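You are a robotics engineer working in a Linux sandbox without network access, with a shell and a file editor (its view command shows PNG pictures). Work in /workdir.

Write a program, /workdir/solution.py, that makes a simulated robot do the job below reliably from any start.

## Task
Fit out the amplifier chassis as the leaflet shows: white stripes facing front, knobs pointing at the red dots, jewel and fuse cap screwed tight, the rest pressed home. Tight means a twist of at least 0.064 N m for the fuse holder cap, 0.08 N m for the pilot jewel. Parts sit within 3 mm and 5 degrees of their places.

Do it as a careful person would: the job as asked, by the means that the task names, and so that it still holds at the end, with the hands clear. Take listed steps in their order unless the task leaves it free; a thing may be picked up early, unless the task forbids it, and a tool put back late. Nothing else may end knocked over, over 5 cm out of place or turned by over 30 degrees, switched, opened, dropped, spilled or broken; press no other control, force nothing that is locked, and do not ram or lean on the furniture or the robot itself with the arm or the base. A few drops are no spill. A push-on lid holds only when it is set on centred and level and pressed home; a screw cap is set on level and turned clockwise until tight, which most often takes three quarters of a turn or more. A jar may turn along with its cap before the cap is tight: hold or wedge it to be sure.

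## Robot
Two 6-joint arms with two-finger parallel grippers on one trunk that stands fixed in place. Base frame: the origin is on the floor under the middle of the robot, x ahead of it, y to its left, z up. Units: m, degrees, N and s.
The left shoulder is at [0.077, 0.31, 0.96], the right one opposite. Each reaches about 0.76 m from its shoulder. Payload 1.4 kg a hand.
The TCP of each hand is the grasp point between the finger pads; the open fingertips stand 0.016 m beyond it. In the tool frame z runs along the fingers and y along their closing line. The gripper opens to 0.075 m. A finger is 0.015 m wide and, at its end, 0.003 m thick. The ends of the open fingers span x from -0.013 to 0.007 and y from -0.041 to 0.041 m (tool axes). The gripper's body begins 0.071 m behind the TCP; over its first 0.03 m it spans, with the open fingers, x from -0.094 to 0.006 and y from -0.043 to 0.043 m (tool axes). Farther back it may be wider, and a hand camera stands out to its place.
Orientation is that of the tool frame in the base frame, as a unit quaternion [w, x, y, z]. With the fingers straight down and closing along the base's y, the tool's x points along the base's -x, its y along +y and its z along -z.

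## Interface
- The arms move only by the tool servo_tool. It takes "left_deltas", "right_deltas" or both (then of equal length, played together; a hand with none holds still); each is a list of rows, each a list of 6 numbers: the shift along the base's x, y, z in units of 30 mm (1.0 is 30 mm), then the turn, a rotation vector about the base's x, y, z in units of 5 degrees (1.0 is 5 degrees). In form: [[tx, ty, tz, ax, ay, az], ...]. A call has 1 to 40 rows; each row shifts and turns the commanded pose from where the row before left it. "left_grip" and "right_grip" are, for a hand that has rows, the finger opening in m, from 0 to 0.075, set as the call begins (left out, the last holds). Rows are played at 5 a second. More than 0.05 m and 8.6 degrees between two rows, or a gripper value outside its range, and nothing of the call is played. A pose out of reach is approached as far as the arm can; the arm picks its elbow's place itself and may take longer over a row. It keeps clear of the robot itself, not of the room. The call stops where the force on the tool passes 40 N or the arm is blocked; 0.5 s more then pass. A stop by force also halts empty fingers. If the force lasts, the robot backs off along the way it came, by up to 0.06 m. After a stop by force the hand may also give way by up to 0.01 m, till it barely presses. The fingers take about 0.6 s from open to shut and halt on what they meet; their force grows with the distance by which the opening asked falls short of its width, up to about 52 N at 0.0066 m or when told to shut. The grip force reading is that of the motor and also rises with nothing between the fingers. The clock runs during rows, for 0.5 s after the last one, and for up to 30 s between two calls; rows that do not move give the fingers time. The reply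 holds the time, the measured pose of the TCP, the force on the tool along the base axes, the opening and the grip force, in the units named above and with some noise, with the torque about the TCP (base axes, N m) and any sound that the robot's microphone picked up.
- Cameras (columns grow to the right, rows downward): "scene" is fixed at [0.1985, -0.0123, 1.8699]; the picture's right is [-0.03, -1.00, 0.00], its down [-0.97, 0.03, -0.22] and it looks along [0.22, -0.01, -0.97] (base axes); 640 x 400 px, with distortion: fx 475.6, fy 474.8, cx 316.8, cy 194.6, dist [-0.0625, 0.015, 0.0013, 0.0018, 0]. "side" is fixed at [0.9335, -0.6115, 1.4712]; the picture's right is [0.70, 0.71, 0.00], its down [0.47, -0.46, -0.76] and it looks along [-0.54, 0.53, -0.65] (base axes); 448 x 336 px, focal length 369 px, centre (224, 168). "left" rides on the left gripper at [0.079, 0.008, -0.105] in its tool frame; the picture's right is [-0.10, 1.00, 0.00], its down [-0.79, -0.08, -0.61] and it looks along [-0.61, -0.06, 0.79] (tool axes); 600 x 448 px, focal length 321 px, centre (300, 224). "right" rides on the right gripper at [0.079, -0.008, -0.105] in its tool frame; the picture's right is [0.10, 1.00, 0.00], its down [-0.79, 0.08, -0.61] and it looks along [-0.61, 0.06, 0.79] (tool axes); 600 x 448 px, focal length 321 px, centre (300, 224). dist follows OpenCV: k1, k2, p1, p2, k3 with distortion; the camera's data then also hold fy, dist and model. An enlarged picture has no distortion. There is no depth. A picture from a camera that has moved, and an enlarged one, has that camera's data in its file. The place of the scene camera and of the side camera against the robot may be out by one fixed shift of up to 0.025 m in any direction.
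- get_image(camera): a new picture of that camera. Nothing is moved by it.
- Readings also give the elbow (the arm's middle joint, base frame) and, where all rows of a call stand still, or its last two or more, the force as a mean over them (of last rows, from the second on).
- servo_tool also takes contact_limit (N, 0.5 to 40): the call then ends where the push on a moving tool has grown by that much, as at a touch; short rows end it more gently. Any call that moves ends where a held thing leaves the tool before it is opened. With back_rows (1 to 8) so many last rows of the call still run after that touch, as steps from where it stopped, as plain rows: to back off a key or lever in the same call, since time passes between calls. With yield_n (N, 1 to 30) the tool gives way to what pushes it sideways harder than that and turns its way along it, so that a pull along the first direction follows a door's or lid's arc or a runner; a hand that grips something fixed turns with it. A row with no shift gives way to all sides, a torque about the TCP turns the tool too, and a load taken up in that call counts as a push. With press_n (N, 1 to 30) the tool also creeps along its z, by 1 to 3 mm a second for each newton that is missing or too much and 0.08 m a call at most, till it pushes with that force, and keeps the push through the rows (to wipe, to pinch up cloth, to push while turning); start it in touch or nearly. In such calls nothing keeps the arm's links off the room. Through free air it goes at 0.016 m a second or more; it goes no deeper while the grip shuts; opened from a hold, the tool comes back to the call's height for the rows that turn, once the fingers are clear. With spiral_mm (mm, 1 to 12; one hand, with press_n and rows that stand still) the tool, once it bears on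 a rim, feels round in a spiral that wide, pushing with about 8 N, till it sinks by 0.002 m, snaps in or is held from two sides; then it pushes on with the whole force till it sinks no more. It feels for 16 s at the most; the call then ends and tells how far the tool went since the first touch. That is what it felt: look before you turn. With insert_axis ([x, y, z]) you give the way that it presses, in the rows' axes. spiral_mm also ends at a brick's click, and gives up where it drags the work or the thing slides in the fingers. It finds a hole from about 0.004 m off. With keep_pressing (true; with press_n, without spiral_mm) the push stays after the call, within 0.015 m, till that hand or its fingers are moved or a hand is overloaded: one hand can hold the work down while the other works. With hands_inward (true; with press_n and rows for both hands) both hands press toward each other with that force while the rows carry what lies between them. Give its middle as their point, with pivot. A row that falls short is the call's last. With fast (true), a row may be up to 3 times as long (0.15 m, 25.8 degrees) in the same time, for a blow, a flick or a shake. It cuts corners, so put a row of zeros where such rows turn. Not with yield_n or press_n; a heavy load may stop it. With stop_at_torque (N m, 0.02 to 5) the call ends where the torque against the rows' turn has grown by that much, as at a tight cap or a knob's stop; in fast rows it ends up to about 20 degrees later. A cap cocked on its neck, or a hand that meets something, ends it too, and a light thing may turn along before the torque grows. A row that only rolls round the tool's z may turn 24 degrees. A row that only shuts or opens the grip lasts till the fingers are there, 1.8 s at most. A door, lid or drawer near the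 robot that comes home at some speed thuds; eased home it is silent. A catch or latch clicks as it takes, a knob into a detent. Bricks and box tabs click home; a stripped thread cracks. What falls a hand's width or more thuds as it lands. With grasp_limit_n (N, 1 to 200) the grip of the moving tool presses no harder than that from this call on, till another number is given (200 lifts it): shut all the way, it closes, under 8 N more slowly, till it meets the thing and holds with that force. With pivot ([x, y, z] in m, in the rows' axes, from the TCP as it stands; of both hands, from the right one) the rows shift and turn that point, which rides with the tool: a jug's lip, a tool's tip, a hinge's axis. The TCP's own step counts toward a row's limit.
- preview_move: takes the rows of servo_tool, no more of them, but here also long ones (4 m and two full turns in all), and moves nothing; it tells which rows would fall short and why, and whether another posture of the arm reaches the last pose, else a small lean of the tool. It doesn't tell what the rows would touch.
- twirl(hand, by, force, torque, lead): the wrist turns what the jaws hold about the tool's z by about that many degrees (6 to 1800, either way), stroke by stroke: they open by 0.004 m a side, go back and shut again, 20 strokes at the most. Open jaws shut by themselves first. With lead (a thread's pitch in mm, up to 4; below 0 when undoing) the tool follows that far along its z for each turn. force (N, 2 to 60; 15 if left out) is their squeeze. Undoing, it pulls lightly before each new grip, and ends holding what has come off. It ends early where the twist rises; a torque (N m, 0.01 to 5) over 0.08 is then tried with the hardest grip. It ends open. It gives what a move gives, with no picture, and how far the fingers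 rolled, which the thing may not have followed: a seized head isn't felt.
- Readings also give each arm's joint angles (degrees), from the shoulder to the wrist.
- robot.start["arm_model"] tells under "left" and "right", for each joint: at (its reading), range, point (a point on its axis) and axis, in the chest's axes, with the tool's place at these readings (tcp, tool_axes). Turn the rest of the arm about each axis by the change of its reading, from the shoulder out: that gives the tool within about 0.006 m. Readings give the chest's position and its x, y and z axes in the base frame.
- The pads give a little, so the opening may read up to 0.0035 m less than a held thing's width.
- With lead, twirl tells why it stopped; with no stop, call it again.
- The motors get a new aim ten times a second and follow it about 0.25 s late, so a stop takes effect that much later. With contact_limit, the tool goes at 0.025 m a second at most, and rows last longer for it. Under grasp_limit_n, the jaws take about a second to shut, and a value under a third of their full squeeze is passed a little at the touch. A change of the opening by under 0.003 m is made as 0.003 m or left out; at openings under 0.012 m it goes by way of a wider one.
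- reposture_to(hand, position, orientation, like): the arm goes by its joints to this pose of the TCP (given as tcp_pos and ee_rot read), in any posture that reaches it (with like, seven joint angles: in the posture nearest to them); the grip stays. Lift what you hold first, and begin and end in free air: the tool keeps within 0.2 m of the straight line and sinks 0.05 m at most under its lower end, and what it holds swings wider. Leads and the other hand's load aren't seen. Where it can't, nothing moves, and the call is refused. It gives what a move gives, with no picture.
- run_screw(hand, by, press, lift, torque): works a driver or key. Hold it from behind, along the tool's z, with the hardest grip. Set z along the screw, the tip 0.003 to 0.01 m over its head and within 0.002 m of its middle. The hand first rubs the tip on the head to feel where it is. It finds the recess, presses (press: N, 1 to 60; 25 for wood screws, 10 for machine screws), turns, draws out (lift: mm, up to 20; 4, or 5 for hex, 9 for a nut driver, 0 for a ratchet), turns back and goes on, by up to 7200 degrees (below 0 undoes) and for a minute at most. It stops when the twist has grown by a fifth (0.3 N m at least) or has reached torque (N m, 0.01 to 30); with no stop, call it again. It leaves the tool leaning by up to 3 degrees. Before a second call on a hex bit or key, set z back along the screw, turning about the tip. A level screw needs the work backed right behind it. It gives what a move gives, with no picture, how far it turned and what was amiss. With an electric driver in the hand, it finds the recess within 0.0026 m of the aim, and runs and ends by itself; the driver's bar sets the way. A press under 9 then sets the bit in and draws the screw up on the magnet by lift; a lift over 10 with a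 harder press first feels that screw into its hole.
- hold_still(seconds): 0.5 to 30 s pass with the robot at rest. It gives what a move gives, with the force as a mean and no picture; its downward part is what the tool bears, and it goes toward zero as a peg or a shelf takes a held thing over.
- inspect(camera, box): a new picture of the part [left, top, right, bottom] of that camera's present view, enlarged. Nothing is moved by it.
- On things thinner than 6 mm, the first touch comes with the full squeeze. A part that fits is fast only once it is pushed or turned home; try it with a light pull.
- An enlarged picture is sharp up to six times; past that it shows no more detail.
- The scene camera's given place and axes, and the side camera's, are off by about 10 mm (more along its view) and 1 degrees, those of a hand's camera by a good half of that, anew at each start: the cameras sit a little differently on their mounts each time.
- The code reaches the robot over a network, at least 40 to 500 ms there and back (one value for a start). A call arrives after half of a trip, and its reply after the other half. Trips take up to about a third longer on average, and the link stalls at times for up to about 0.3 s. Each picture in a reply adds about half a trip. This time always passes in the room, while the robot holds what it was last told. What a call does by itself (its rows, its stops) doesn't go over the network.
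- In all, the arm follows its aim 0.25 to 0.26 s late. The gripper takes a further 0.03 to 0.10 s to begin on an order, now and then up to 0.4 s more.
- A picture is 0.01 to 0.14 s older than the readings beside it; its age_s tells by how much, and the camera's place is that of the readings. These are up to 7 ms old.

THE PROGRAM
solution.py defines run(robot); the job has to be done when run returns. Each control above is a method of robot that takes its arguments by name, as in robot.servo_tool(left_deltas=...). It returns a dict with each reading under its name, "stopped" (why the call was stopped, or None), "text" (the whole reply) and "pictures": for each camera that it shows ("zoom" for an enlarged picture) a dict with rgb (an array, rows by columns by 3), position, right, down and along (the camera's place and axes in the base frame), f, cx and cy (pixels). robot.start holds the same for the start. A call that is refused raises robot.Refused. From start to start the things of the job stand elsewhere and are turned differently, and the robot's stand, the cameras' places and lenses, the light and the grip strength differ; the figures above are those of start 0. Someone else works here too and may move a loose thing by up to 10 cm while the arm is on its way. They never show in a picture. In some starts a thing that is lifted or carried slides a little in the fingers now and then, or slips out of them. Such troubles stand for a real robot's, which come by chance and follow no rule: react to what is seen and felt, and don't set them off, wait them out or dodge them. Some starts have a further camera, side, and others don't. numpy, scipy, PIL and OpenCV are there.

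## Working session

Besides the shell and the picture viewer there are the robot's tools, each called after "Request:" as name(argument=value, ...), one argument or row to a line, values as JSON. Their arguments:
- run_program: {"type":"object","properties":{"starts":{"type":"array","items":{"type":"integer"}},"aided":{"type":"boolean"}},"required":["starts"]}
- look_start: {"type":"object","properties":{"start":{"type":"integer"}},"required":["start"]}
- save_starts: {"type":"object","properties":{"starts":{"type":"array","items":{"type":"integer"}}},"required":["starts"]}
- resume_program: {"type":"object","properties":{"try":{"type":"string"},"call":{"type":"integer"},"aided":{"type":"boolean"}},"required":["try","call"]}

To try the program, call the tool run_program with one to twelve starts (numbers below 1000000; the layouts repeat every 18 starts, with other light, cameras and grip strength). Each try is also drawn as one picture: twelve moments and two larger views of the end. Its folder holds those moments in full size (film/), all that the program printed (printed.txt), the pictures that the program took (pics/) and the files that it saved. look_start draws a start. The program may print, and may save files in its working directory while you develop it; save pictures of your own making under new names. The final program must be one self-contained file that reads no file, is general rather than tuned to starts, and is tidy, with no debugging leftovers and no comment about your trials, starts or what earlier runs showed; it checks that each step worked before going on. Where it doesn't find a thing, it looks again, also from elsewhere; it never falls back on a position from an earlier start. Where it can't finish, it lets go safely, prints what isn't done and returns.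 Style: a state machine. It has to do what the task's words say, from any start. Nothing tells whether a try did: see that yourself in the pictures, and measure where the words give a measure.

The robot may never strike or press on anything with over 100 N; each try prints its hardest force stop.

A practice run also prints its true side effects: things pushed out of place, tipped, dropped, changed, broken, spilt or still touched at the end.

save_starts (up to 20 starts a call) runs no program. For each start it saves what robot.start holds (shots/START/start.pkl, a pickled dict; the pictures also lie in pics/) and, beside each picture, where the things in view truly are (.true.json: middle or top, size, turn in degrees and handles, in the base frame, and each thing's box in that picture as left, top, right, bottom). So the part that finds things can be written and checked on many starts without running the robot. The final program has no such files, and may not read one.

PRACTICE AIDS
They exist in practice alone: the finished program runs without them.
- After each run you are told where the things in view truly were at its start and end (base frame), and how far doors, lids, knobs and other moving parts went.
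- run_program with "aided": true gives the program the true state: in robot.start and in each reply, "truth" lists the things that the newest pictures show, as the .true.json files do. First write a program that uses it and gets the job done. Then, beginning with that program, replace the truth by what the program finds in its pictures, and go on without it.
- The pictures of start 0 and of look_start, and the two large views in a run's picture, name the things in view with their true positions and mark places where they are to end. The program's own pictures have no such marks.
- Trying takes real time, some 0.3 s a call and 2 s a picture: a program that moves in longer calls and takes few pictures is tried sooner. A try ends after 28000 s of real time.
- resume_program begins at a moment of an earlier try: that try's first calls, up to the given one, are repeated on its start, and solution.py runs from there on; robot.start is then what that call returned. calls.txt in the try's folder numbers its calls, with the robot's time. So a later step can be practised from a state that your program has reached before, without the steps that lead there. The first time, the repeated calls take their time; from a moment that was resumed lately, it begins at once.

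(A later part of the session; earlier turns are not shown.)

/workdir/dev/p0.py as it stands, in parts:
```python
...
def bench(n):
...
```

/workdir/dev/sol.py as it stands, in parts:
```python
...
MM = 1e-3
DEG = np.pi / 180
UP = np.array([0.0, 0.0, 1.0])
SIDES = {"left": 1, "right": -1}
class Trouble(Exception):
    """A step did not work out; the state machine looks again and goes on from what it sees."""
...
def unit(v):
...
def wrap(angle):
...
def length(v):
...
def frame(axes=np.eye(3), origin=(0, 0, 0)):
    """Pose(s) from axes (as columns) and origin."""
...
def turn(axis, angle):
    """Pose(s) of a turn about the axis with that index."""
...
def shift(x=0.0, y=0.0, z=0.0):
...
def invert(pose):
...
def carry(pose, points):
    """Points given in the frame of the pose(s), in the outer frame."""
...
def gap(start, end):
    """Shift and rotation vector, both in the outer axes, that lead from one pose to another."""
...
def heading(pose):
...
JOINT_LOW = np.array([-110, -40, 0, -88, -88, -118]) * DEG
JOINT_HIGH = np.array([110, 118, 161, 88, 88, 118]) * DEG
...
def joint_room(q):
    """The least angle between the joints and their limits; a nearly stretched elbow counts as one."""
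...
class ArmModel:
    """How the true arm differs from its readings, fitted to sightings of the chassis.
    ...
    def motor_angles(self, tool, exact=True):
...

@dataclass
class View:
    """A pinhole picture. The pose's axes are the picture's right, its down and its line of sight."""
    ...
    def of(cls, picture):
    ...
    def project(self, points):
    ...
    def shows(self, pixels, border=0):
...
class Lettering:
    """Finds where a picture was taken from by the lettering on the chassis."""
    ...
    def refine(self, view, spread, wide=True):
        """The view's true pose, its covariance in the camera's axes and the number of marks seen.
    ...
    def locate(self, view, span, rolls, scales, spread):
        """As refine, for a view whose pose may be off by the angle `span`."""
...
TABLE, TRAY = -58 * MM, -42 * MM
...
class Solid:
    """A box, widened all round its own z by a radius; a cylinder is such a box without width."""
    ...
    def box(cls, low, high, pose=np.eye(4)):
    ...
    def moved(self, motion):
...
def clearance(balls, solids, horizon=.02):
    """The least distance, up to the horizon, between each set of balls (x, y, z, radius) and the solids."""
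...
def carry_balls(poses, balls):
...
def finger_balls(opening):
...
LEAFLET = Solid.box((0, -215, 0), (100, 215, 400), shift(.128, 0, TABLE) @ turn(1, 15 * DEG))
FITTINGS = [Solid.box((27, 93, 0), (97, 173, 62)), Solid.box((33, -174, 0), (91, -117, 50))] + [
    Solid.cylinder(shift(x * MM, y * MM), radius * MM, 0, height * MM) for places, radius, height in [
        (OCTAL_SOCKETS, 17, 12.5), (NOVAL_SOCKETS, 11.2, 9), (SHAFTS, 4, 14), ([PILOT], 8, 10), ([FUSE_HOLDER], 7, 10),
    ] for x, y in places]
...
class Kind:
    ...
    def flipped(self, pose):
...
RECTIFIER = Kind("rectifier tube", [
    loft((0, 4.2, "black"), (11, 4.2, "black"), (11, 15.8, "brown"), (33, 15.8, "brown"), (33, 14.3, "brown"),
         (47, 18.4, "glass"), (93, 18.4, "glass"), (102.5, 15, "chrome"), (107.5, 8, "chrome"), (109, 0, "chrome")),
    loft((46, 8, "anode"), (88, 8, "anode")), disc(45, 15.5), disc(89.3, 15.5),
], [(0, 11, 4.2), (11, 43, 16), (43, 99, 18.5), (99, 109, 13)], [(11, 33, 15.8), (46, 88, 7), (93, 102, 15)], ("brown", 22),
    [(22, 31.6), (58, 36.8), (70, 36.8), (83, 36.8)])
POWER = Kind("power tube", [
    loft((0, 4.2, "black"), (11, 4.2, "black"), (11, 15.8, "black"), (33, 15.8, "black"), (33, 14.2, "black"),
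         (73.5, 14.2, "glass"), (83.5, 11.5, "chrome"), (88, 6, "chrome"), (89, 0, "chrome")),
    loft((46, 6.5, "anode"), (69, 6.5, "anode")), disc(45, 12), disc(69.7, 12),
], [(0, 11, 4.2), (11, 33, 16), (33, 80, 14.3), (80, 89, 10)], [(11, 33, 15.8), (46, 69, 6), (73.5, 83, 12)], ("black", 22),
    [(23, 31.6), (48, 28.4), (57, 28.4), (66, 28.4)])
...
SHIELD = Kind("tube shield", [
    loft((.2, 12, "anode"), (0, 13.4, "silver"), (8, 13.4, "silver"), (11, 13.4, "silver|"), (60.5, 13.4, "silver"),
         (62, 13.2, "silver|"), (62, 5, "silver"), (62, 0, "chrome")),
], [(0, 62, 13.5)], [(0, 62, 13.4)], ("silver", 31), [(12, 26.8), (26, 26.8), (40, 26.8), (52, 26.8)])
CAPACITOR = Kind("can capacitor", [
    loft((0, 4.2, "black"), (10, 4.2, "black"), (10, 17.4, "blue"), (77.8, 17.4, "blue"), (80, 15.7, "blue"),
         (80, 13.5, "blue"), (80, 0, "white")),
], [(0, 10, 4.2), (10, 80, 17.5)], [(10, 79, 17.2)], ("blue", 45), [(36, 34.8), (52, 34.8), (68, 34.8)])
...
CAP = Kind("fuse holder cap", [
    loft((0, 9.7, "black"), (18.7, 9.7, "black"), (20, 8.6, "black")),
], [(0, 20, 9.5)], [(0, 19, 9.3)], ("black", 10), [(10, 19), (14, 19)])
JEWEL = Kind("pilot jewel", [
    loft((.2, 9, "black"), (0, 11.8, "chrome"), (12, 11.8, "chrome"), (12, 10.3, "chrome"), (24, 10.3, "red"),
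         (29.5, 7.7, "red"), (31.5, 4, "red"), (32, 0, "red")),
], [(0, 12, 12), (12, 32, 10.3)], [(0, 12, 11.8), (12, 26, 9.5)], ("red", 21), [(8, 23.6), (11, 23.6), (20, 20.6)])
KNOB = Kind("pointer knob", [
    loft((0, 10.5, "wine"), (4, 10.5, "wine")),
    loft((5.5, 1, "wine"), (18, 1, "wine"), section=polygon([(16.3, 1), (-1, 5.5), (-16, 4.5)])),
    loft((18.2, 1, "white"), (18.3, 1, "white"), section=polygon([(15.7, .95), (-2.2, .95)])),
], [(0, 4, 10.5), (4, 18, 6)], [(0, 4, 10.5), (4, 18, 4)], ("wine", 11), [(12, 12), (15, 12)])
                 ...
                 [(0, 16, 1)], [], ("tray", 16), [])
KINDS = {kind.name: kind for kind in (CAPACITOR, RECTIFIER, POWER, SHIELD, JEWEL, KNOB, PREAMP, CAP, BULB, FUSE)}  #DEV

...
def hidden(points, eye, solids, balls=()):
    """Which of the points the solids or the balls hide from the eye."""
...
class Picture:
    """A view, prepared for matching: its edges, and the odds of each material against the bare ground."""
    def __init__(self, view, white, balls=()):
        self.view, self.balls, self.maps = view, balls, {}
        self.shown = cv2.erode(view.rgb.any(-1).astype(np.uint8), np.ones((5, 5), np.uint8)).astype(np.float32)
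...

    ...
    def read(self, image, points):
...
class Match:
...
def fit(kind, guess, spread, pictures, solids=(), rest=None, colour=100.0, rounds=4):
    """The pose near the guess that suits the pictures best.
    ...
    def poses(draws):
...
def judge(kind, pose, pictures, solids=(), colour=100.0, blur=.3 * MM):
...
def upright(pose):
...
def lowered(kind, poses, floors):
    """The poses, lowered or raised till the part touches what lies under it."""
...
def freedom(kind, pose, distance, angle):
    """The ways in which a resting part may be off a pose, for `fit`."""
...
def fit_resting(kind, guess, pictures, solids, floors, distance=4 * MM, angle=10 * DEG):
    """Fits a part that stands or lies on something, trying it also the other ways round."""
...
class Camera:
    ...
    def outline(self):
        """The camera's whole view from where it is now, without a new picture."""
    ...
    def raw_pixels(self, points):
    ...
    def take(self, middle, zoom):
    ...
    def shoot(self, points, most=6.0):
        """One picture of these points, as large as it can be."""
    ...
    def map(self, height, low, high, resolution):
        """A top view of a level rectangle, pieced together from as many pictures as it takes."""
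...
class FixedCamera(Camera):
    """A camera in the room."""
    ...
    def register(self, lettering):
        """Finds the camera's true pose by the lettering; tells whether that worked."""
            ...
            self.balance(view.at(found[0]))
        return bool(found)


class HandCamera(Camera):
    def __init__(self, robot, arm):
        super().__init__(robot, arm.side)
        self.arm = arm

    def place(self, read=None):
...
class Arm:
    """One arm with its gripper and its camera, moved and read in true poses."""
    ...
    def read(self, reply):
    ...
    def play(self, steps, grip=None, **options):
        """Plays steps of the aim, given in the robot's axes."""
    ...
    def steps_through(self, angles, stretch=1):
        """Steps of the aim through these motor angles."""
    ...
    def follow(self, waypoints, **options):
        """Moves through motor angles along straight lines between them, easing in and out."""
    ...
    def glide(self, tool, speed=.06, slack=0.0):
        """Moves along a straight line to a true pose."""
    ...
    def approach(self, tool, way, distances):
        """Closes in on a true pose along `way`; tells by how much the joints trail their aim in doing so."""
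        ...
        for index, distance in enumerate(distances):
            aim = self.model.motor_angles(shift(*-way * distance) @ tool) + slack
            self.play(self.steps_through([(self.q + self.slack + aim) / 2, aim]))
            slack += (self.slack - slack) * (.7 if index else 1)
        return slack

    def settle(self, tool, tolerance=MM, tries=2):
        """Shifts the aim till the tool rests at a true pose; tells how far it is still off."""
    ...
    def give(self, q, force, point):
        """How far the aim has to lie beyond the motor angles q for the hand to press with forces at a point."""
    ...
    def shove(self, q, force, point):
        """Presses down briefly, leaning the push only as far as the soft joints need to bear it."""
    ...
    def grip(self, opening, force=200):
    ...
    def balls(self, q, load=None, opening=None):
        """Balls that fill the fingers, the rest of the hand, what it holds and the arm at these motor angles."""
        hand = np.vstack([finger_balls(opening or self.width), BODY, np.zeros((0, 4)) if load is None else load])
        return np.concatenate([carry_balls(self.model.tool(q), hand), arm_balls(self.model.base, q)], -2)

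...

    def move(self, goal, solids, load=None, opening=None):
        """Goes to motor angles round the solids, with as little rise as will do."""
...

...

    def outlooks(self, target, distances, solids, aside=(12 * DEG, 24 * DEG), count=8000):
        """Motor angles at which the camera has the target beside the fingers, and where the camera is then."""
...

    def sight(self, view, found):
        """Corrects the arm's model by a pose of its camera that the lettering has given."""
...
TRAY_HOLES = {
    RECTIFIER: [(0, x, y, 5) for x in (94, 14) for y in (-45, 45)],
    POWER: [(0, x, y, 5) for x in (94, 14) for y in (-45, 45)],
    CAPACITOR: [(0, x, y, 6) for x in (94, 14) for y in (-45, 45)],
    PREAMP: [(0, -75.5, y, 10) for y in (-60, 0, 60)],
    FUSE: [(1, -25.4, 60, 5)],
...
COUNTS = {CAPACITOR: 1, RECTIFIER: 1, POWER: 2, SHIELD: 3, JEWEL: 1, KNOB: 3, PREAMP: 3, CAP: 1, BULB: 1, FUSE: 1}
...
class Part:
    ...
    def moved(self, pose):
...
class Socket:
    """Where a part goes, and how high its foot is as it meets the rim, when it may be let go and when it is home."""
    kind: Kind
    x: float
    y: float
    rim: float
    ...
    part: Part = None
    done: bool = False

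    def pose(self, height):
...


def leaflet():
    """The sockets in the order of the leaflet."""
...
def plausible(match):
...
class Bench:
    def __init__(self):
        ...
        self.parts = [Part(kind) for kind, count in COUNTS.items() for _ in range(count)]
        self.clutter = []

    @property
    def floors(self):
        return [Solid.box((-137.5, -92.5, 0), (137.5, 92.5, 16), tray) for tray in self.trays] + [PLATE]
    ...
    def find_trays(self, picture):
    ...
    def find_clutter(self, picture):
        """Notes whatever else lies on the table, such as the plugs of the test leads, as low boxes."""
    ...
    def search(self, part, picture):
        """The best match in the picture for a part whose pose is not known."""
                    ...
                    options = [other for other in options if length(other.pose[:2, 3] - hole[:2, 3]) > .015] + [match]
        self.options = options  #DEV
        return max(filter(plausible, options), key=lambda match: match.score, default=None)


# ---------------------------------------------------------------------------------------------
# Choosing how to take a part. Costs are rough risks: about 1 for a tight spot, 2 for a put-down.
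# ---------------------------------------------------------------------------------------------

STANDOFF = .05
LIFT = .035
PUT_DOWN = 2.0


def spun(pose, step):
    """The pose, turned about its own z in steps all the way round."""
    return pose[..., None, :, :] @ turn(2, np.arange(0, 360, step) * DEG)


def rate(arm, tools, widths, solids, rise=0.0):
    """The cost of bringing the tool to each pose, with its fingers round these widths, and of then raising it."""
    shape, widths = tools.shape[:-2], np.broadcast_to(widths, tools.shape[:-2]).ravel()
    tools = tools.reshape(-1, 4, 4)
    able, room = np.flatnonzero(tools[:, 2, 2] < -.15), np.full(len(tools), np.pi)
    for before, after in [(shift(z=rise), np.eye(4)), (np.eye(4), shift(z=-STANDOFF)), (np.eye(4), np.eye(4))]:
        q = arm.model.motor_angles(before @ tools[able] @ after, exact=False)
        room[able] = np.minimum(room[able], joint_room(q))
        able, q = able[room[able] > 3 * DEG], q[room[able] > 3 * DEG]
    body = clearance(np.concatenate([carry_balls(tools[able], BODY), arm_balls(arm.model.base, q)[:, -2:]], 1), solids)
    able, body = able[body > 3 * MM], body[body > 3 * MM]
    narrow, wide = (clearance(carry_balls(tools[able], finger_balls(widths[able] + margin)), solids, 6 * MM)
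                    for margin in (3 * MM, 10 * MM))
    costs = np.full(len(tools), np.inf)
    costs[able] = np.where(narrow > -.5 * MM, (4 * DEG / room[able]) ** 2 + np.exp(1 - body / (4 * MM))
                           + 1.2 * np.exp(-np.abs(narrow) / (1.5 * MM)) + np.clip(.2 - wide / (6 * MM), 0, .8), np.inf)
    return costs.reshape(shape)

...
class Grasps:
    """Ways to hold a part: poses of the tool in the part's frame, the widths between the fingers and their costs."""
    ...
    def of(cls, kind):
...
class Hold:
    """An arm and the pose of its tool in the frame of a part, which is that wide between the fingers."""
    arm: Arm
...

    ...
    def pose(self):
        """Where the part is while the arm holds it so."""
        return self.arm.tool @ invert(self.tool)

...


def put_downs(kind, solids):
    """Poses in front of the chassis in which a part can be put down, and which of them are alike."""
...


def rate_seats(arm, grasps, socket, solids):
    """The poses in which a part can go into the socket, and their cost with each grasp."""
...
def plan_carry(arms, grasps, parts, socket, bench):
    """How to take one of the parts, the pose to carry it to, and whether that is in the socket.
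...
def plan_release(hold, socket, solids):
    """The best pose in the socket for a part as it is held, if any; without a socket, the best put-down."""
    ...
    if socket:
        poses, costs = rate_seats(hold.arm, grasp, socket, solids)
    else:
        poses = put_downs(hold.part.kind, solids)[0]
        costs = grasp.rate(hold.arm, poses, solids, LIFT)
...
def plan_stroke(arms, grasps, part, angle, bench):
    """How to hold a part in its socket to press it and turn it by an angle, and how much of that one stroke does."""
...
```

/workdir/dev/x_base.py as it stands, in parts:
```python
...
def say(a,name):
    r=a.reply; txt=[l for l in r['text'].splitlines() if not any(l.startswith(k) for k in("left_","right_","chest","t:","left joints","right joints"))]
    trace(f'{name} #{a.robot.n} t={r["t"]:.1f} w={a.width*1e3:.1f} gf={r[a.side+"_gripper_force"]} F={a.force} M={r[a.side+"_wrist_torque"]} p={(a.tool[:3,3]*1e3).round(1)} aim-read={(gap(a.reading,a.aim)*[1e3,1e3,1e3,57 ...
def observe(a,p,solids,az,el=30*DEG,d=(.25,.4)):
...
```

```bash
cd /workdir && python3 - <<'E'
import re
def sub(f,a,b,n=1):
    s=open(f).read(); assert s.count(a)>=1,(f,a); open(f,'w').write(s.replace(a,b) if n==0 else s.replace(a,b,n))
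sub('src/40_parts.py','KINDS = {kind','''
# The heights between which a part's white stripe runs, and the part's radius there.
STRIPES = {RECTIFIER: (15, 30, 15.8), POWER: (15, 30, 15.8), CAPACITOR: (18, 68, 17.4)}
STRIPE_WIDTH = 4 * MM
THREADED = (CAP, JEWEL)
KINDS = {kind''')
open('src/45_sight.py','a').write('''def stripe_turn(kind, pose, picture, solids):
    """The turn about its axis that a part has beyond its pose, going by its white stripe; None if that does not show."""
    foot, top, radius = MM * np.array(STRIPES[kind])
    eye, step = carry(invert(pose), picture.view.eye), .5 * DEG
    angles = np.arctan2(eye[1], eye[0]) + np.arange(-160, 161) * step
    heights = np.linspace(foot, top, 15)[:, None]
    points = carry(pose, np.stack(np.broadcast_arrays(radius * np.cos(angles), radius * np.sin(angles), heights), -1))
    whiteness = np.median(np.log(picture.read(picture.view.rgb, points).min(-1) + 8.0), 0)
    rise, width = whiteness[10:] - whiteness[:-10], round(STRIPE_WIDTH / radius / step)
    response = np.minimum(rise[:-width], -rise[width:])
    response[hidden(points[7], picture.view.eye, solids, picture.balls)[5 + width // 2:][:len(response)]] = 0
    places = np.arange(len(response))
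    weights = np.maximum(response - .5 * response.max(), 0) * (np.abs(places - np.argmax(response)) < 12)
    trace(f"  stripe {response.max():.2f} at {(np.argmax(response) + 5 + width / 2 - 160) / 2:.1f}")  #DEV
    if response.max() < .4:
        return None
    return wrap(angles[0] + (np.average(places, weights=weights) + 5 + width / 2) * step - np.pi)


''')
f='src/50_robot.py'
sub(f,'''        return bool(found)

''','''        return bool(found)

    def robot_base(self):
        """The robot's level base frame, as far as this camera's given place tells it."""
        level = turn(2, heading(self.pose @ invert(self.whole.pose)))
        return shift(*self.pose[:3, 3] - carry(level, self.whole.eye)) @ level

''')
sub(f,'''            aim = self.model.motor_angles(shift(*-way * distance) @ tool) + slack
            self.play(self.steps_through([(self.q + self.slack + aim) / 2, aim]))
''','''            station = shift(*-way * distance) @ tool
            aim = self.model.motor_angles(station) + slack
            self.play(self.steps_through([(self.q + self.slack + aim) / 2, aim]))
            trace(f"    approach {distance / MM:.0f} off", (gap(station, self.tool) / np.repeat([MM, DEG], 3)).round(1))  #DEV
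            if index and length(gap(self.tool, station)[:3]) > 8 * MM:
                raise Trouble("something is in the hand's way")
''')
sub(f,'finger_balls(opening or self.width)','finger_balls(self.width if opening is None else opening)')
s=open(f).read()
a=s.index('    def move(self, goal'); b=s.index('    def outlooks')
s=s[:a]+'''    def route(self, goal, solids, load=None, opening=None):
        """Waypoints to motor angles round the solids, with as little rise as will do; None if there are none."""
        def raised(q, rise):
            return np.clip(q + np.array([0, -1, 0, .6, 0, 0]) * rise * DEG, JOINT_LOW + 2 * DEG, JOINT_HIGH - 2 * DEG)

        tight = clearance(self.balls(np.array([self.q, goal]), load, opening), solids)
        rises = (0, 4, 8, 13, 19, 26, 35) if joint_room(goal) > -2 * DEG else ()
        for first, second in sorted(((a, b) for a in rises for b in rises), key=lambda pair: sum(pair) + max(pair)):
            corners = np.array([self.q, raised(self.q, first), raised(goal, second), goal])
            path = np.concatenate([np.linspace(a, b, 2 + int(np.abs(b - a).max() / (1.5 * DEG)))
                                   for a, b in zip(corners, corners[1:])])
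            balls = self.balls(path, load, opening)
            away = length(balls[:, None, 0, :3] - balls[[0, -1], 0, :3])
            if (clearance(balls, solids) >= np.minimum((tight + .15 * away).min(1) - 1.5 * MM, .018)).all():
                return list(corners[1:])
        return None

    def move(self, goal, solids, load=None, opening=None):
        route = self.route(goal, solids, load, opening)
        if not route:
            raise Trouble("no clear way for the arm")
        self.follow(route, grip=opening)

'''+s[b:]
open(f,'w').write(s.rstrip()+'\n\n\n')

f='src/55_bench.py'
sub(f,'''    """Where a part goes, and how high its foot is as it meets the rim, when it may be let go and when it is home."""''',
'''    """Where a part goes, and how high its foot is as it meets the rim, when it may be let go and when it is home.

    It is `fast` once the part has snapped in or has been screwed tight, and `done` once that has been checked.
    """''')
sub(f,'    done: bool = False\n','    fast: bool = False\n    done: bool = False\n')
sub(f,'''        self.clutter = []

    @property
    def floors''','''        self.sockets = leaflet()
        self.clutter, self.ghosts = [], []

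    def loose(self, kind=None):
        """The parts, or those of one kind, that are in no socket."""
        seated = [socket.part for socket in self.sockets]
        return [part for part in self.parts if part not in seated and kind in (None, part.kind)]

    @property
    def floors''')
sub(f,'''        self.options = options  #DEV
        return max(filter(plausible, options), key=lambda match: match.score, default=None)
''','''        self.options = options  #DEV
        options = [match for match in options if plausible(match) and not self.refuted(kind, match.pose)]
        return max(options, key=lambda match: match.score, default=None)

    def refuted(self, kind, pose):
        return any(other is kind and length(kind.middle(pose) - kind.middle(ghost)) < kind.radius for other, ghost in self.ghosts)

    def update(self, picture):
        """Forgets the loose parts that the picture does not show where they were, and seeks all that are lost."""
        for part in self.loose():
            if part.pose is not None:
                match = judge(part.kind, part.pose, [picture], self.solids(part), blur=MM)
                if match.share > .5 and not plausible(match):
                    trace(f"  gone {part.kind.name} e{match.edges:.2f} c{match.colours:.2f} s{match.share:.2f}")  #DEV
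                    part.moved(None)
        for part in self.loose():
            if part.pose is None:
                match = self.search(part, picture)
                part.moved(match and match.pose)
                record("search", part.kind, None, match, [picture])  #DEV

    def refit(self, part, pictures):
        """The match of a loose part near its pose, be it in a hole of a tray or resting on something."""
        kind, pose, solids = part.kind, part.pose, self.solids(part)
        if kind in TRAY_HOLES and upright(pose) and lowered(kind, pose, self.floors)[2, 3] > pose[2, 3] + 3 * MM:
            return fit(kind, pose, freedom(kind, pose, 1.5 * MM, 0), pictures, solids)
        return fit_resting(kind, pose, pictures, solids, self.floors)

    def places(self):
        """A grid of points where a loose part could lie."""
        points = np.stack(np.meshgrid(np.arange(-.26, .16, .02), np.arange(-.56, .57, .02), 0), -1).reshape(-1, 3)
        points[:, 2] = level(points, self.floors) + .012
        points = points[(points[:, 0] < .125) | (np.abs(points[:, 1]) > .2)]
        return points[clearance(np.c_[points, np.zeros(len(points))][:, None], FITTINGS) > 5 * MM]
''')
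open(f,'w').write(open(f).read().rstrip()+'\n\n\n') if False else None

f='src/60_plan.py'
s=open(f).read()
a=s.index('@dataclass\nclass Hold'); b=s.index('def put_downs')
s=s[:a]+s[b:]
s=s.replace('STANDOFF = .05\nLIFT = .035\n','')
s=s.replace('''        poses, costs = rate_seats(hold.arm, grasp, socket, solids)
''','''        poses, costs = rate_seats(hold.arm, grasp, socket, solids)
        costs += 3 * np.abs(heading(poses @ invert(hold.pose @ spin)))[:, None]
''')
open(f,'w').write(s.rstrip()+'\n\n\n')
E
tail -c 200 src/55_bench.py | od -c | tail -3; grep -n "^    def\|^def\|^class" src/55_bench.py
cat > src/58_hold.py <<'E'
# ---------------------------------------------------------------------------------------------
# Handling a part
# ---------------------------------------------------------------------------------------------

STANDOFF = .05
LIFT = .035
HOVER = .021


@dataclass
class Hold:
    """An arm and the pose of its tool in the frame of a part, which is that wide between the fingers."""
    arm: Arm
    part: Part
    tool: np.ndarray
    width: float
    slack: np.ndarray = 0.0

    @property
    def pose(self):
        """Where the part is while the arm holds it so."""
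        return self.arm.tool @ invert(self.tool)

    @property
    def load(self):
        return carry_balls(invert(self.tool), self.part.kind.balls)

    @property
    def gripping(self):
        return self.arm.opening == 0 and -4 * MM < self.arm.width - self.width < 3 * MM

    def angles(self, poses):
        """The motor angles that hold the part at these poses."""
        return self.arm.model.motor_angles(poses @ self.tool)

    def opening(self, pose, solids):
        """The opening that leaves the fingers as much room from the part at a pose as from what is round it."""
        margins = np.array([12, 10, 8, 6, 4.5, 3]) * MM
        room = clearance(carry_balls(pose @ self.tool, finger_balls(self.width + margins)), solids)
        return min(self.width + margins[np.argmax(np.minimum(room, margins / 2))], .075)

    def close_in(self, pose, force=200):
        """Brings the open fingers round the part at a pose and shuts them."""
        tool = pose @ self.tool
        self.part.failures.append(tool)
        self.arm.approach(tool, tool[:3, 2], (.036, .023, .011, 0))
        if self.arm.settle(tool) < 4 * MM:
            self.arm.grip(0, force)
        trace(f"  grip {self.arm.width / MM:.1f} of {self.width / MM:.1f} off", (gap(tool, self.arm.tool) / np.repeat([MM, DEG], 3)).round(1))  #DEV
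        if not self.gripping:
            raise Trouble("the fingers missed the part")
        self.part.failures.pop()

    def let_go(self, solids):
        self.arm.grip(max(self.opening(self.pose, solids), self.arm.opening))
        self.arm.glide(self.arm.tool @ shift(z=-STANDOFF), .09)

    def bear(self, poses, forces, **options):
        """Leads the part through poses while it bears with these forces on whatever it meets."""
        rows = zip(self.angles(poses), np.broadcast_to(forces, (len(poses), 3)), poses[:, :3, 3])
        aims = [q + self.slack + self.arm.give(q, force, point) for q, force, point in rows]
        self.arm.play(self.arm.steps_through(aims), **options)

    def axes(self, pose):
        """Level directions at a pose: away from the arm's base, and across that."""
        out = unit((pose - self.arm.model.base)[:3, 3] * (1, 1, 0))
        return out, np.cross(UP, out)

    def feel(self, rim, offset):
        """Rubs the part lightly to and fro on the rim of its socket, so that it drops in."""
        out, across = self.axes(rim)
        start = shift(*out * (offset[0] - 3 * MM) + across * offset[1]) @ rim
        self.slack = self.arm.approach(start @ self.tool, -UP, (.013, .007, .0035))
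        sweep, zigzag = np.r_[0, 0, np.linspace(0, 6, 17)], np.r_[0, 0, [7, 7, -7, -7] * 4, 0]
        places = MM * (np.outer(sweep, out) + np.outer(zigzag, across))
        self.bear(shift(*places.T) @ start, np.outer(np.r_[0, .5, np.ones(17)], -UP))
        places = MM * (np.outer([2, -2, 2, -2, 0, 0], across) - np.outer([.5, 1, 1.5, 2, 2.5, 2.5], UP))
        self.bear(frame(rim[:3, :3], self.pose[:3, 3] + places), -UP)

    def sink(self, seat):
        """Wriggles the part down toward its seat, bearing harder where it sticks."""
        across = self.axes(seat)[1]
        for force in (1.5, 4, 8):
            last = np.inf
            while MM < (height := self.pose[2, 3] - seat[2, 3]) < last - .5 * MM:
                last, step = height, np.clip(height / 6, MM, 3 * MM)
                places = (self.pose[:3, 3] + seat[:3, 3] + UP * height) / 2 - np.outer([1, 2, 3], UP * step)
                self.bear(frame(seat[:3, :3], places), np.outer([.4, -.4, 0], across) - UP * force)
                trace(f"    sink {force} N", (self.pose[:3, 3] - seat[:3, 3] * (1, 1, 0)).round(4) / MM)  #DEV

    def swing(self, pose, start, end, force=0.0, **options):
        """Turns the hand about the axis of the part at a pose, from one angle to another, bearing down on it."""
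        turns = np.linspace(start, end, int(abs(end - start) / (8 * DEG)) + 2)[1:]
        self.bear(pose @ turn(2, turns), -UP * force, **options)

    def twist(self, pose, angle):
        """Turns the part from its pose by just that angle."""
        start, end = 0, angle
        for _ in range(3):
            self.swing(pose, start, end, 1)
            start, end = end, end + wrap(heading(pose) + angle - heading(self.pose))
            trace(f"    twist left {(end - start) / DEG:.1f}")  #DEV
            if abs(end - start) < .8 * DEG:
                return

    def press(self):
        """Pushes the part down, harder each time; tells whether it snapped in."""
        q, foot, snaps = self.arm.q, self.pose[:3, 3], self.arm.snaps
        for force in (16, 21, 26, 31, 36, 41):
            try:
                self.arm.shove(q, force, foot)
            except Stopped as stop:  #DEV
                trace("    stopped", stop)  #DEV
                break  #DEV
            except Stopped:
                break
            trace(f"    pressed z {self.pose[2, 3] / MM:.1f}")  #DEV
            if self.arm.snaps > snaps:
                break
        return self.arm.snaps > snaps

    def stays_put(self):
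        """Whether the part stands a light pull; it is set back down in any case."""
        pose, self.slack = self.pose, 0.0
        self.bear(np.array([pose] * 3), UP * 4)
        rise = self.pose[2, 3] - pose[2, 3]
        self.bear(np.array([pose] * 3), -UP * 2)
        trace(f"    pull rise {rise / MM:.1f}")  #DEV
        return rise < 3 * MM and self.gripping


E
cat > src/70_job.py <<'E'
# ---------------------------------------------------------------------------------------------
# The job
# ---------------------------------------------------------------------------------------------

TOLERANCE = 2.5 * DEG
SCREW_GRIP, SCREW_TORQUE = 24, .12
PATIENCE = 80


class Job:
    """The state machine: each state is a method that does one step, checks it and returns the next state."""

    def __init__(self, robot):
        self.robot, self.lettering, self.bench = robot, Lettering(), Bench()
        self.scene, self.arms = FixedCamera(robot, "scene"), [Arm(robot, side) for side in SIDES]
        self.grasps = {kind: Grasps.of(kind) for kind in COUNTS}
        self.calibrated = False
        self.plan = None  # how the next part is to be held, where it is to go, and whether that is its socket
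        self.hold = None  # set while fingers are at a part
        self.taken_from = None
        self.unseen = None  # places that are yet to be searched for a lost part
        self.stripe_seen = False

    @property
    def socket(self):
        """The socket that is next in the leaflet."""
        return next((socket for socket in self.bench.sockets if not socket.done), None)

    def run(self):
        state, socket, steps = self.calibrate, None, 0
        while self.socket and steps < PATIENCE:
            steps, socket = steps + 1 if self.socket is socket else 0, self.socket
            trace(f"== {state.__name__} {socket.kind.name} #{self.robot.n} t={self.robot.t:.0f}")  #DEV
            try:
                state = state()
            except (Trouble, self.robot.Refused) as trouble:  #DEV
                trace(f"!! {type(trouble).__name__} {trouble} #{self.robot.n}")  #DEV
                state, steps = self.recover, steps + 3  #DEV
            except (Trouble, self.robot.Refused):
                state, steps = self.recover, steps + 3
        self.finish()

    # Moving and looking

    def other(self, arm):
        return self.arms[1 - self.arms.index(arm)]

    def obstacles(self, arm):
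        return self.bench.solids() + self.other(arm).solids()

    def park(self, arm):
        if not arm.parked:
            arm.move(arm.rest, self.obstacles(arm))

    def reach(self, arm, tool, opening):
        """Brings the fingers to a little way before a pose."""
        self.park(self.other(arm))
        arm.move(arm.model.motor_angles(tool @ shift(z=-STANDOFF)), self.obstacles(arm), opening=opening)

    def vantage(self, arms, points, toward, distances=(.2, .36)):
        """Takes one of these arms to where its camera sees the points, if possible from the direction `toward`."""
        target, solids, options = points.mean(0), self.bench.solids(), []
        for arm in arms:
            q, eyes = arm.outlooks(target, distances, self.obstacles(arm), count=12000)
            costs = length(unit(eyes - target) - toward) ** 2 + .08 * np.abs(q - arm.q).max(1)
            balls = self.other(arm).balls(self.other(arm).q)
            for index in np.argsort(costs)[:60]:
                options.append((costs[index] + 1.5 * hidden(points, eyes[index], solids, balls).mean(), arm, q[index]))
        for _, arm, q in sorted(options, key=lambda option: option[0])[:20:4]:
            route = arm.route(q, self.obstacles(arm))
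            if route:
                arm.follow(route)
                return arm
        raise Trouble("no place to look from")

    def take_bearings(self, arm):
        """Corrects an arm's model by the lettering, as far as its camera sees that."""
        view = arm.camera.shoot(self.lettering.points)
        before = arm.tool  #DEV
        arm.sight(view, found := self.lettering.refine(view, (.005, .02), False))
        trace(f"  bearings {arm.side} {found and found[2]}", (gap(before, arm.tool) / np.repeat([MM, DEG], 3)).round(1))  #DEV

    def picture(self, camera, view):
        balls = [carry_balls(arm.tool, finger_balls(arm.width)) if arm.camera is camera else arm.balls(arm.q) for arm in self.arms]
        return Picture(view, camera.white, np.vstack(balls))

    def close_up(self, camera, kind, pose):
        return self.picture(camera, camera.shoot(np.vstack([solid.corners(.012) for solid in kind.solids(pose)])))

    def study(self, part, camera):
        """Fits a loose part anew with one more close picture; tells where that one alone has it, if anywhere."""
        kind, picture = part.kind, self.close_up(camera, part.kind, part.pose)
        part.pictures = part.pictures[-1:] + [picture]
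        match = self.bench.refit(part, part.pictures)
        record("refit", kind, part.pose, match, part.pictures)  #DEV
        seen = fit(kind, match.pose, np.diag([1.5 * MM] * 3 + [1.5 * DEG] * 3), [picture], self.bench.solids(part), rounds=3)
        record("seen", kind, match.pose, seen, [picture])  #DEV
        if plausible(seen):
            part.pose = match.pose
            return seen.pose
        if seen.share > .4:
            self.bench.ghosts.append((kind, part.pose))
            part.moved(None)
        return part.pose

    def study_held(self, observer):
        """Corrects the hold by what the cameras of both hands show of the part."""
        hold, kind, solids = self.hold, self.hold.part.kind, self.bench.solids()
        pictures = [self.close_up(arm.camera, kind, hold.pose) for arm in (hold.arm, observer)]
        spread = np.diag([3 * MM, .6 * MM, 3 * MM, 1.5 * DEG, 5 * DEG, 1.5 * DEG]) @ np.kron(np.eye(2), hold.arm.tool[:3, :3].T)
        guesses = [hold.pose] + [kind.flipped(hold.pose)] * (kind is SHIELD)
        match = max((fit(kind, guess, spread, pictures, solids, colour=30, rounds=5) for guess in guesses), key=lambda found: found.score)
        record("held", kind, hold.pose, match, pictures, spread=spread, tool=hold.arm.tool, solids=solids)  #DEV
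        if plausible(match):
            hold.tool = invert(match.pose) @ hold.arm.tool

    def release(self):
        self.hold.let_go(self.bench.solids(self.hold.part))
        self.hold = None

    def grip_in_socket(self, angle, force=200):
        """Takes hold of the part in the socket to turn it by an angle; tells how much of that one stroke does."""
        part = self.socket.part
        hold, stroke = plan_stroke(self.arms, self.grasps[part.kind], part, angle, self.bench)
        trace(f"  stroke {stroke / DEG:.0f} of {angle / DEG:.0f} {hold.arm.side} slant {np.degrees(np.arccos(-hold.tool[2, 2])):.0f}", (hold.tool[:3, 3] / MM).round())  #DEV
        self.reach(hold.arm, part.pose @ hold.tool, hold.opening(part.pose, self.bench.solids(part)))
        self.hold = hold
        hold.close_in(part.pose, force)
        return stroke

    def calibrate_arm(self, arm):
        """Looks at the lettering from postures that differ as much as they can."""
        middle, visited = np.array([-.03, 0, 0]), []
        while len(arm.model.sightings) < 9:
            if len(visited) > 15:
                raise Trouble("a hand's camera does not find the chassis")
            count = len(arm.model.sightings)
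            solids = [LEAFLET.moved(shift(x=-.02)), Solid.box((-300, -700, -58), (250, 700, 65 if count else 90))]
            q, eyes = arm.outlooks(middle, (.18, .36) if count else (.27, .36), solids, (12 * DEG, 24 * DEG) if count else (5 * DEG, 12 * DEG))
            steepness = unit(eyes - middle)[:, 2]
            apart = np.array([length((q - other) * (1, 1, 1, 1, 1, .6)) for other in visited or [arm.rest]])
            if count:
                merits = np.minimum(apart.min(0), .05 + .3 * count) - .25 * apart[-1] - (steepness < .35)
            else:
                merits = np.minimum(apart.min(0), .4) + 2 * steepness - .2 * np.abs(q[:, 4:]).sum(1)
            visited.append(q[np.argmax(merits)])
            arm.move(visited[-1], solids)
            before = arm.tool  #DEV
            if count:
                view = arm.camera.shoot(self.lettering.points)
                arm.sight(view, self.lettering.refine(view, (.015, .05)))
            else:
                view = arm.camera.take(arm.camera.whole.centre, 1.05)
                arm.sight(view, self.lettering.locate(view, .3, np.arange(-8, 9, 4) * DEG, [.92, 1, 1.08], (.03, .1)))
            trace(f"  cal {arm.side} {len(arm.model.sightings)}", (visited[-1] / DEG).round(), (gap(before, arm.tool) / np.repeat([MM, DEG], 3)).round(1))  #DEV
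        arm.move(arm.rest, solids)

    # The states

    def calibrate(self):
        """Ties the scene camera and both arms to the chassis."""
        for arm in self.arms:
            arm.follow([arm.rest])
        if not self.scene.register(self.lettering):
            raise Trouble("the scene camera does not find the chassis")
        base = self.scene.robot_base()
        for arm in self.arms:
            arm.model = ArmModel(base @ arm.origin, arm.model.nominal_mount)
            self.calibrate_arm(arm)
            base[:3, 3] += (arm.model.base - arm.model.nominal_base)[:3, 3]
        self.calibrated = True
        return self.survey

    def survey(self):
        """Sees from above where the loose parts are now."""
        for arm in sorted(self.arms, key=lambda arm: not arm.route(arm.rest, self.obstacles(arm))):
            self.park(arm)
        picture = self.picture(self.scene, self.scene.map(TRAY, (-.3, -.62), (.16, .62), 1000))
        self.bench.find_trays(picture)
        self.bench.update(picture)
        self.bench.find_clutter(picture)
        return self.inspect if self.socket.part else self.choose

    def choose(self):
        """Plans how to bring a part to the socket."""
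        kind = self.socket.kind
        for part in self.bench.loose(kind):
            if part.pose is not None and not part.pictures:
                self.study(part, self.scene)
        parts = [part for part in self.bench.loose(kind) if part.pose is not None]
        if not parts:
            return self.look_around
        self.unseen = None
        self.plan = plan_carry(self.arms, self.grasps[kind], parts, self.socket, self.bench)
        return self.pick if self.plan else self.drag

    def look_around(self):
        """Seeks a lost part with a hand's camera, first in the places that the scene camera does not see."""
        if self.unseen is None or not len(self.unseen):
            first, self.unseen, self.bench.ghosts = self.unseen is None, self.bench.places(), []
            view = self.scene.outline()
            blind = hidden(self.unseen, view.eye, self.bench.solids()) | ~view.shows(self.scene.raw_pixels(self.unseen), 8)
            self.unseen = self.unseen[blind] if first and blind.any() else self.unseen
        near = length(self.unseen[:, None] - self.unseen) < .09
        near = near[np.argmax(near.sum(1))]
        points, self.unseen = self.unseen[near], self.unseen[~near]
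        for arm in self.arms:
            self.park(arm)
        arm = self.vantage(self.arms, points, UP, (.25, .42))
        picture = self.picture(arm.camera, arm.camera.take(arm.camera.whole.centre, 1.05))
        view = picture.view
        self.unseen = self.unseen[~view.shows(view.project(self.unseen), 40) | (length(self.unseen - view.eye) > .45)
                                  | hidden(self.unseen, view.eye, self.bench.solids(), picture.balls)]
        for part in self.bench.loose(self.socket.kind):
            match = self.bench.search(part, picture)
            record("search", part.kind, None, match, [picture])  #DEV
            if match:
                part.moved(match.pose)
                self.study(part, arm.camera)
        return self.choose

    def drag(self):
        """Pulls a part that the fingers can't get round out into the open, if a closer look shows no other way."""
        kind = self.socket.kind
        part = next(part for part in self.bench.loose(kind) if part.pose is not None)
        if len(part.pictures) < 2:
            self.study(part, self.vantage(self.arms, kind.middle(part.pose)[None] + UP * 1.2 * kind.radius, UP).camera)
            return self.choose
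        plan = plan_drag(self.arms, self.grasps[kind], part, self.bench)
        part.moved(part.pose)
        if not plan:
            raise Trouble("no way to get at the part")
        arm, tool, pull = plan
        self.reach(arm, tool, 0)
        try:
            slack = arm.approach(tool, tool[:3, 2], (.036, .023, .011, 0))
            arm.settle(tool)
            arm.glide(shift(*pull) @ tool, .03, slack)
        finally:
            part.moved(None)
            arm.glide(arm.tool @ shift(z=-STANDOFF))
        return self.survey

    def pick(self):
        """Takes the part up, if a look from the hand shows it to be where the plan has it."""
        hold, _, direct = self.plan
        arm, part, planned = hold.arm, hold.part, hold.part.pose
        opening = hold.opening(planned, self.bench.solids(part))
        self.reach(arm, planned @ hold.tool, opening)
        pose = self.study(part, arm.camera)
        if pose is None:
            return self.survey
        change = gap(planned @ hold.tool, part.pose @ hold.tool)
        if length(change[:3]) > 5 * MM or length(change[3:]) > 7 * DEG:
            return self.choose
        self.hold, self.taken_from = hold, part.pose
        part.moved(part.pose)
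        hold.close_in(pose)
        part.moved(None)
        part.failures = []
        arm.glide(shift(z=LIFT) @ arm.tool)
        if not hold.gripping:
            raise Trouble("the part stayed behind")
        return self.seat if direct else self.put_down

    def put_down(self):
        """Sets the part down, to take it anew."""
        hold, target = self.hold, self.plan[1]
        hold.arm.move(hold.angles(shift(z=LIFT) @ target), self.obstacles(hold.arm), hold.load)
        hold.part.moved(target)
        hold.arm.approach(target @ hold.tool, -UP, (.02, .011, .004, 0, -.002))
        self.release()
        return self.survey

    def seat(self):
        """Puts the part into its socket, under the eye of the other hand."""
        hold, socket, seat = self.hold, self.socket, self.plan[1]
        arm, hover = hold.arm, shift(z=socket.rim - socket.free + HOVER)
        arm.move(hold.angles(hover @ seat), self.obstacles(arm), hold.load)
        side = unit(arm.tool[:3, 1] * (1, 1, 0))
        side *= np.sign(side @ (self.other(arm).model.base - seat)[:3, 3])
        points = carry(hold.pose, [(0, 0, z) for z in np.linspace(0, socket.kind.length, 6)])
        observer = self.vantage([self.other(arm)], points, unit(side + .45 * UP), (.22, .42))
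        for each in (arm, observer):
            self.take_bearings(each)
        self.study_held(observer)
        halfway = (socket.rim + socket.free) / 2
        for offset in MM * np.array([(0, 0), (0, 2), (0, -2), (3, 0), (-3, 0)]):
            seat = plan_release(hold, socket, self.bench.solids())
            if seat is None:
                raise Trouble("the part can't go in as it is held")
            arm.move(hold.angles(hover @ seat), self.obstacles(arm), hold.load)
            hold.feel(shift(z=socket.rim - socket.free) @ seat, offset)
            trace("  felt", (hold.pose[:3, 3] - seat[:3, 3] * (1, 1, 0)).round(4) / MM)  #DEV
            if hold.pose[2, 3] < max(socket.rim - 2.5 * MM, halfway):
                hold.sink(seat)
            self.study_held(observer)
            if hold.pose[2, 3] < halfway and length((hold.pose - seat)[:2, 3]) < 2.5 * MM:
                socket.part = hold.part
                hold.part.moved(socket.pose(socket.home + MM) @ turn(2, heading(hold.pose)))
                self.release()
                return self.inspect if socket.kind in STRIPES else self.screw if socket.kind in THREADED else self.fasten
            arm.glide(shift(z=socket.rim + HOVER - hold.pose[2, 3]) @ arm.tool, .04)
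        raise Trouble("the part does not go in")

    def inspect(self):
        """Looks from the front how the part sits in its socket."""
        socket, part, kind = self.socket, self.socket.part, self.socket.kind
        points = carry(socket.pose(socket.home), [(-kind.radius - MM, 0, z) for z in np.linspace(.012, min(kind.length, .035), 3)])
        arm = self.vantage(self.arms, points, unit(np.array([-1, 0, 2 if kind is KNOB else .7])))
        self.take_bearings(arm)
        picture, solids = self.close_up(arm.camera, kind, part.pose), self.bench.solids(part)
        spread = np.diag([.4 * MM, .4 * MM, 2 * MM, DEG, DEG, 8 * DEG if kind is KNOB else 0])
        match = fit(kind, part.pose, spread, [picture], solids)
        record("seated", kind, part.pose, match, [picture], solids=solids)  #DEV
        if not plausible(match) and part.failures:
            socket.part, socket.fast = None, False
            part.moved(None)
            return self.survey
        angle = heading(match.pose) if kind is KNOB else 0
        if kind in STRIPES:
            stripe = stripe_turn(kind, match.pose, picture, solids)
            self.stripe_seen = stripe is not None
            angle = wrap(heading(match.pose) + stripe) if self.stripe_seen else 140 * DEG
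        trace(f"  angle {angle / DEG:.1f}")  #DEV
        part.pose = socket.pose((match.pose[2, 3] + socket.home) / 2) @ turn(2, angle)
        socket.fast &= match.pose[2, 3] < socket.home + 1.5 * MM
        if socket.fast and abs(angle) < TOLERANCE:
            return self.tick_off
        return self.screw if kind in THREADED else self.fasten

    def fasten(self):
        """Turns the part to face the right way and, once it does, presses it home."""
        socket, part = self.socket, self.socket.part
        keyed = socket.kind in STRIPES or socket.kind is KNOB
        angle = -heading(part.pose) if keyed else 0
        stroke = self.grip_in_socket(angle)
        if stroke:
            self.hold.twist(part.pose, stroke)
            part.pose = part.pose @ turn(2, stroke)
        if not socket.fast and abs(angle - stroke) < 5 * DEG and (self.stripe_seen or socket.kind not in STRIPES):
            socket.fast = self.hold.press() or self.hold.stays_put()
            if not socket.fast:
                part.failures.append(self.hold.arm.tool)
        self.release()
        return self.tick_off if socket.fast and not keyed else self.inspect

    def screw(self):
        """Turns the part clockwise, stroke by stroke, till it stands the twist."""
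        socket, pose = self.socket, self.socket.part.pose
        stroke = self.grip_in_socket(-1000 * DEG, SCREW_GRIP)
        hold = self.hold
        for count in range(int(1300 * DEG / -stroke) + 1):
            if count:
                hold.arm.grip(hold.opening(pose, self.bench.solids(hold.part)))
                hold.swing(pose, stroke, 0)
                hold.arm.grip(0, SCREW_GRIP)
            if not hold.gripping:
                raise Trouble("the fingers missed the part")
            try:
                hold.swing(pose, 0, stroke, 2, stop_at_torque=SCREW_TORQUE)
                trace(f"    stroke {count} M", hold.arm.reply[hold.arm.side + "_wrist_torque"], (hold.pose[:3, 3] - pose[:3, 3]).round(4) / MM)  #DEV
            except Stopped as stop:
                trace(f"    stroke {count} stopped at {wrap(heading(hold.pose) - heading(pose)) / DEG:.0f}", stop, hold.arm.reply[hold.arm.side + "_wrist_torque"])  #DEV
                socket.fast = "torque" in str(stop)
                break
        self.release()
        return self.inspect

    def tick_off(self):
        self.socket.done, self.bench.ghosts = True, []
        return self.survey

    def recover(self):
        """Gets the hands clear after a step has gone wrong; a part that is still held is put down."""
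        hold = self.hold
        if not self.calibrated:
            return self.calibrate
        if hold and hold.part.pose is None and hold.gripping:
            hold.arm.glide(shift(z=.02) @ hold.arm.tool)
            self.park(self.other(hold.arm))
            target = plan_release(hold, None, self.bench.solids())
            self.plan = hold, self.taken_from if target is None else target, False
            return self.put_down
        if hold:
            self.release()
        for arm in self.arms:
            if not arm.route(arm.rest, self.obstacles(arm)):
                arm.glide(shift(z=.03) @ arm.tool)
        return self.survey

    def finish(self):
        """Leaves the hands empty and clear, and tells what is not done."""
        state = self.recover
        for _ in range(6):
            try:
                state = state()
                if state not in (self.recover, self.put_down):
                    for arm in self.arms:
                        self.park(arm)
                    break
            except (Trouble, self.robot.Refused):
                state = self.recover
        undone = [socket.kind.name for socket in self.bench.sockets if not socket.done]
        print("Not done: " + ", ".join(undone) if undone else "The chassis is fitted out.")


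def run(robot):
    Job(robot).run()
E
cat > dev/log.py <<'E'
import pickle, time, os, re
np.set_printoptions(precision=4,suppress=True,linewidth=170)
_T=open('trace.txt','w'); _R=open('records.pkl','wb'); ROBOT=None
def trace(*a):
    print(*a,file=_T,flush=True)
class Logged:
    def __init__(s,r): s._r=r; s.start=r.start; s.Refused=r.Refused; s.n=0; s.t=0; s.truth=r.start.get('truth'); s.known={}; s.job=None
    def __getattr__(s,name):
        def f(**k):
            r=getattr(s._r,name)(**k); s.n+=1; s.t=r.get('t',s.t)
            if name=='inspect':
                s.truth=r.get('truth'); s.known[id(r['pictures']['zoom']['rgb'])]=s.n
            if 'heard' in r['text']: trace('   >>> #',s.n,[l for l in r['text'].splitlines() if 'heard' in l])
            return r
        return f
def truths():
    yc=round(-ROBOT.job.arms[0].model.base[1,3]/.05+6)*.05
    return [dict(t,p=np.array(t['centre'])-(.585,yc,.798)) for t in ROBOT.truth or []]
def record(name,kind,guess,match,pictures,**more):
    near=None; text=f'  {name} {kind.name}'
    if match:
        m=kind.middle(match.pose); text+=f' {(m/MM).round(1)} ax {match.pose[:3,2].round(2)} e{match.edges:.2f} c{match.colours:.2f} s{match.share:.2f}'
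        if guess is not None: text+=f' moved {((m-kind.middle(guess))/MM).round(1)} {length(gap(guess,match.pose)[3:])/DEG:.0f}d'
        ts=[t for t in truths() if t['name']==kind.name]
        if ts:
            near=min(ts,key=lambda t:length(t['p']-m)); text+=f' ERR {((m-near["p"])/MM).round(1)} tilt {np.degrees(np.arccos(match.pose[2,2])):.0f}/{near["tilt"]} yaw {near["yaw"]}'
    else: text+=' none'
    trace(text)
    pics=[]
    for p in pictures:
        if not hasattr(p,'tag'):
            p.tag=ROBOT.known.get(id(p.view.rgb)) if p.view.rgb.shape[1]<=640 else None
            if p.tag is None: p.tag=f'map{ROBOT.n}.jpg'; cv2.imwrite(p.tag,p.view.rgb[...,::-1],[1,92])
        pics.append(dict(tag=p.tag,focal=p.view.focal,centre=p.view.centre,pose=p.view.pose,white=p.white,balls=p.balls))
    if 'solids' in more: more['solids']=[(s.pose,s.half,s.radius) for s in more['solids']]
    pickle.dump(dict(name=name,kind=kind.name,n=ROBOT.n,guess=guess,match=match and vars(match),pics=pics,truth=near,truths=truths(),**more),_R); _R.flush()
START=int(re.findall(r'start(\d+)',os.getcwd())[-1])
def run(robot):
    global ROBOT
    ROBOT=Logged(robot); job=ROBOT.job=Job(ROBOT)
    only=ONLY.get(START)
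    if only is not None: job.bench.sockets=[job.bench.sockets[i] for i in only]
    try: job.run()
    except Exception:
        import traceback; trace(traceback.format_exc()); print(traceback.format_exc()[-400:])
    trace('END',ROBOT.n,ROBOT.t,'cpu',round(time.process_time()))
ONLY={}
E
sed -i 's/self.view, self.balls, self.maps = view, balls, {}/self.view, self.balls, self.maps = view, balls, {}\n        self.white = white  #DEV/' src/45_sight.py
python3 dev/build.py && cd dev && python3 -c "
import sol
for i,s in enumerate(sol.leaflet()): print(i,s.kind.name,s.x,s.y)"
```

```text
0000260   ,       F   I   T   T   I   N   G   S   )       >       5    
0000300   *       M   M   ]  \n  \n  \n
0000310
18:class Part:
28:    def moved(self, pose):
33:class Socket:
48:    def pose(self, height):
52:def leaflet():
61:def plausible(match):
65:class Bench:
66:    def __init__(self):
72:    def loose(self, kind=None):
78:    def floors(self):
81:    def part_solids(self, but=None):
85:    def solids(self, but=None):
89:    def find_trays(self, picture):
98:    def bare(self, picture):
115:    def find_clutter(self, picture):
128:    def search(self, part, picture):
145:    def refuted(self, kind, pose):
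148:    def update(self, picture):
162:    def refit(self, part, pictures):
169:    def places(self):
2210 lines
0 rectifier tube 0.06 0.05
1 power tube 0.06 -0.012
2 power tube 0.06 -0.074
3 preamp tube -0.002 0.02
4 preamp tube -0.002 -0.043000000000000003
5 preamp tube -0.002 -0.106
6 tube shield -0.002 0.02
7 tube shield -0.002 -0.043000000000000003
8 tube shield -0.002 -0.106
9 pilot bulb -0.062 0.075
10 mains fuse -0.068 0.15
11 can capacitor -0.012 0.125
12 pilot jewel -0.062 0.075
13 fuse holder cap -0.068 0.15
14 pointer knob -0.062 -0.012
15 pointer knob -0.062 -0.074
16 pointer knob -0.062 -0.136
```

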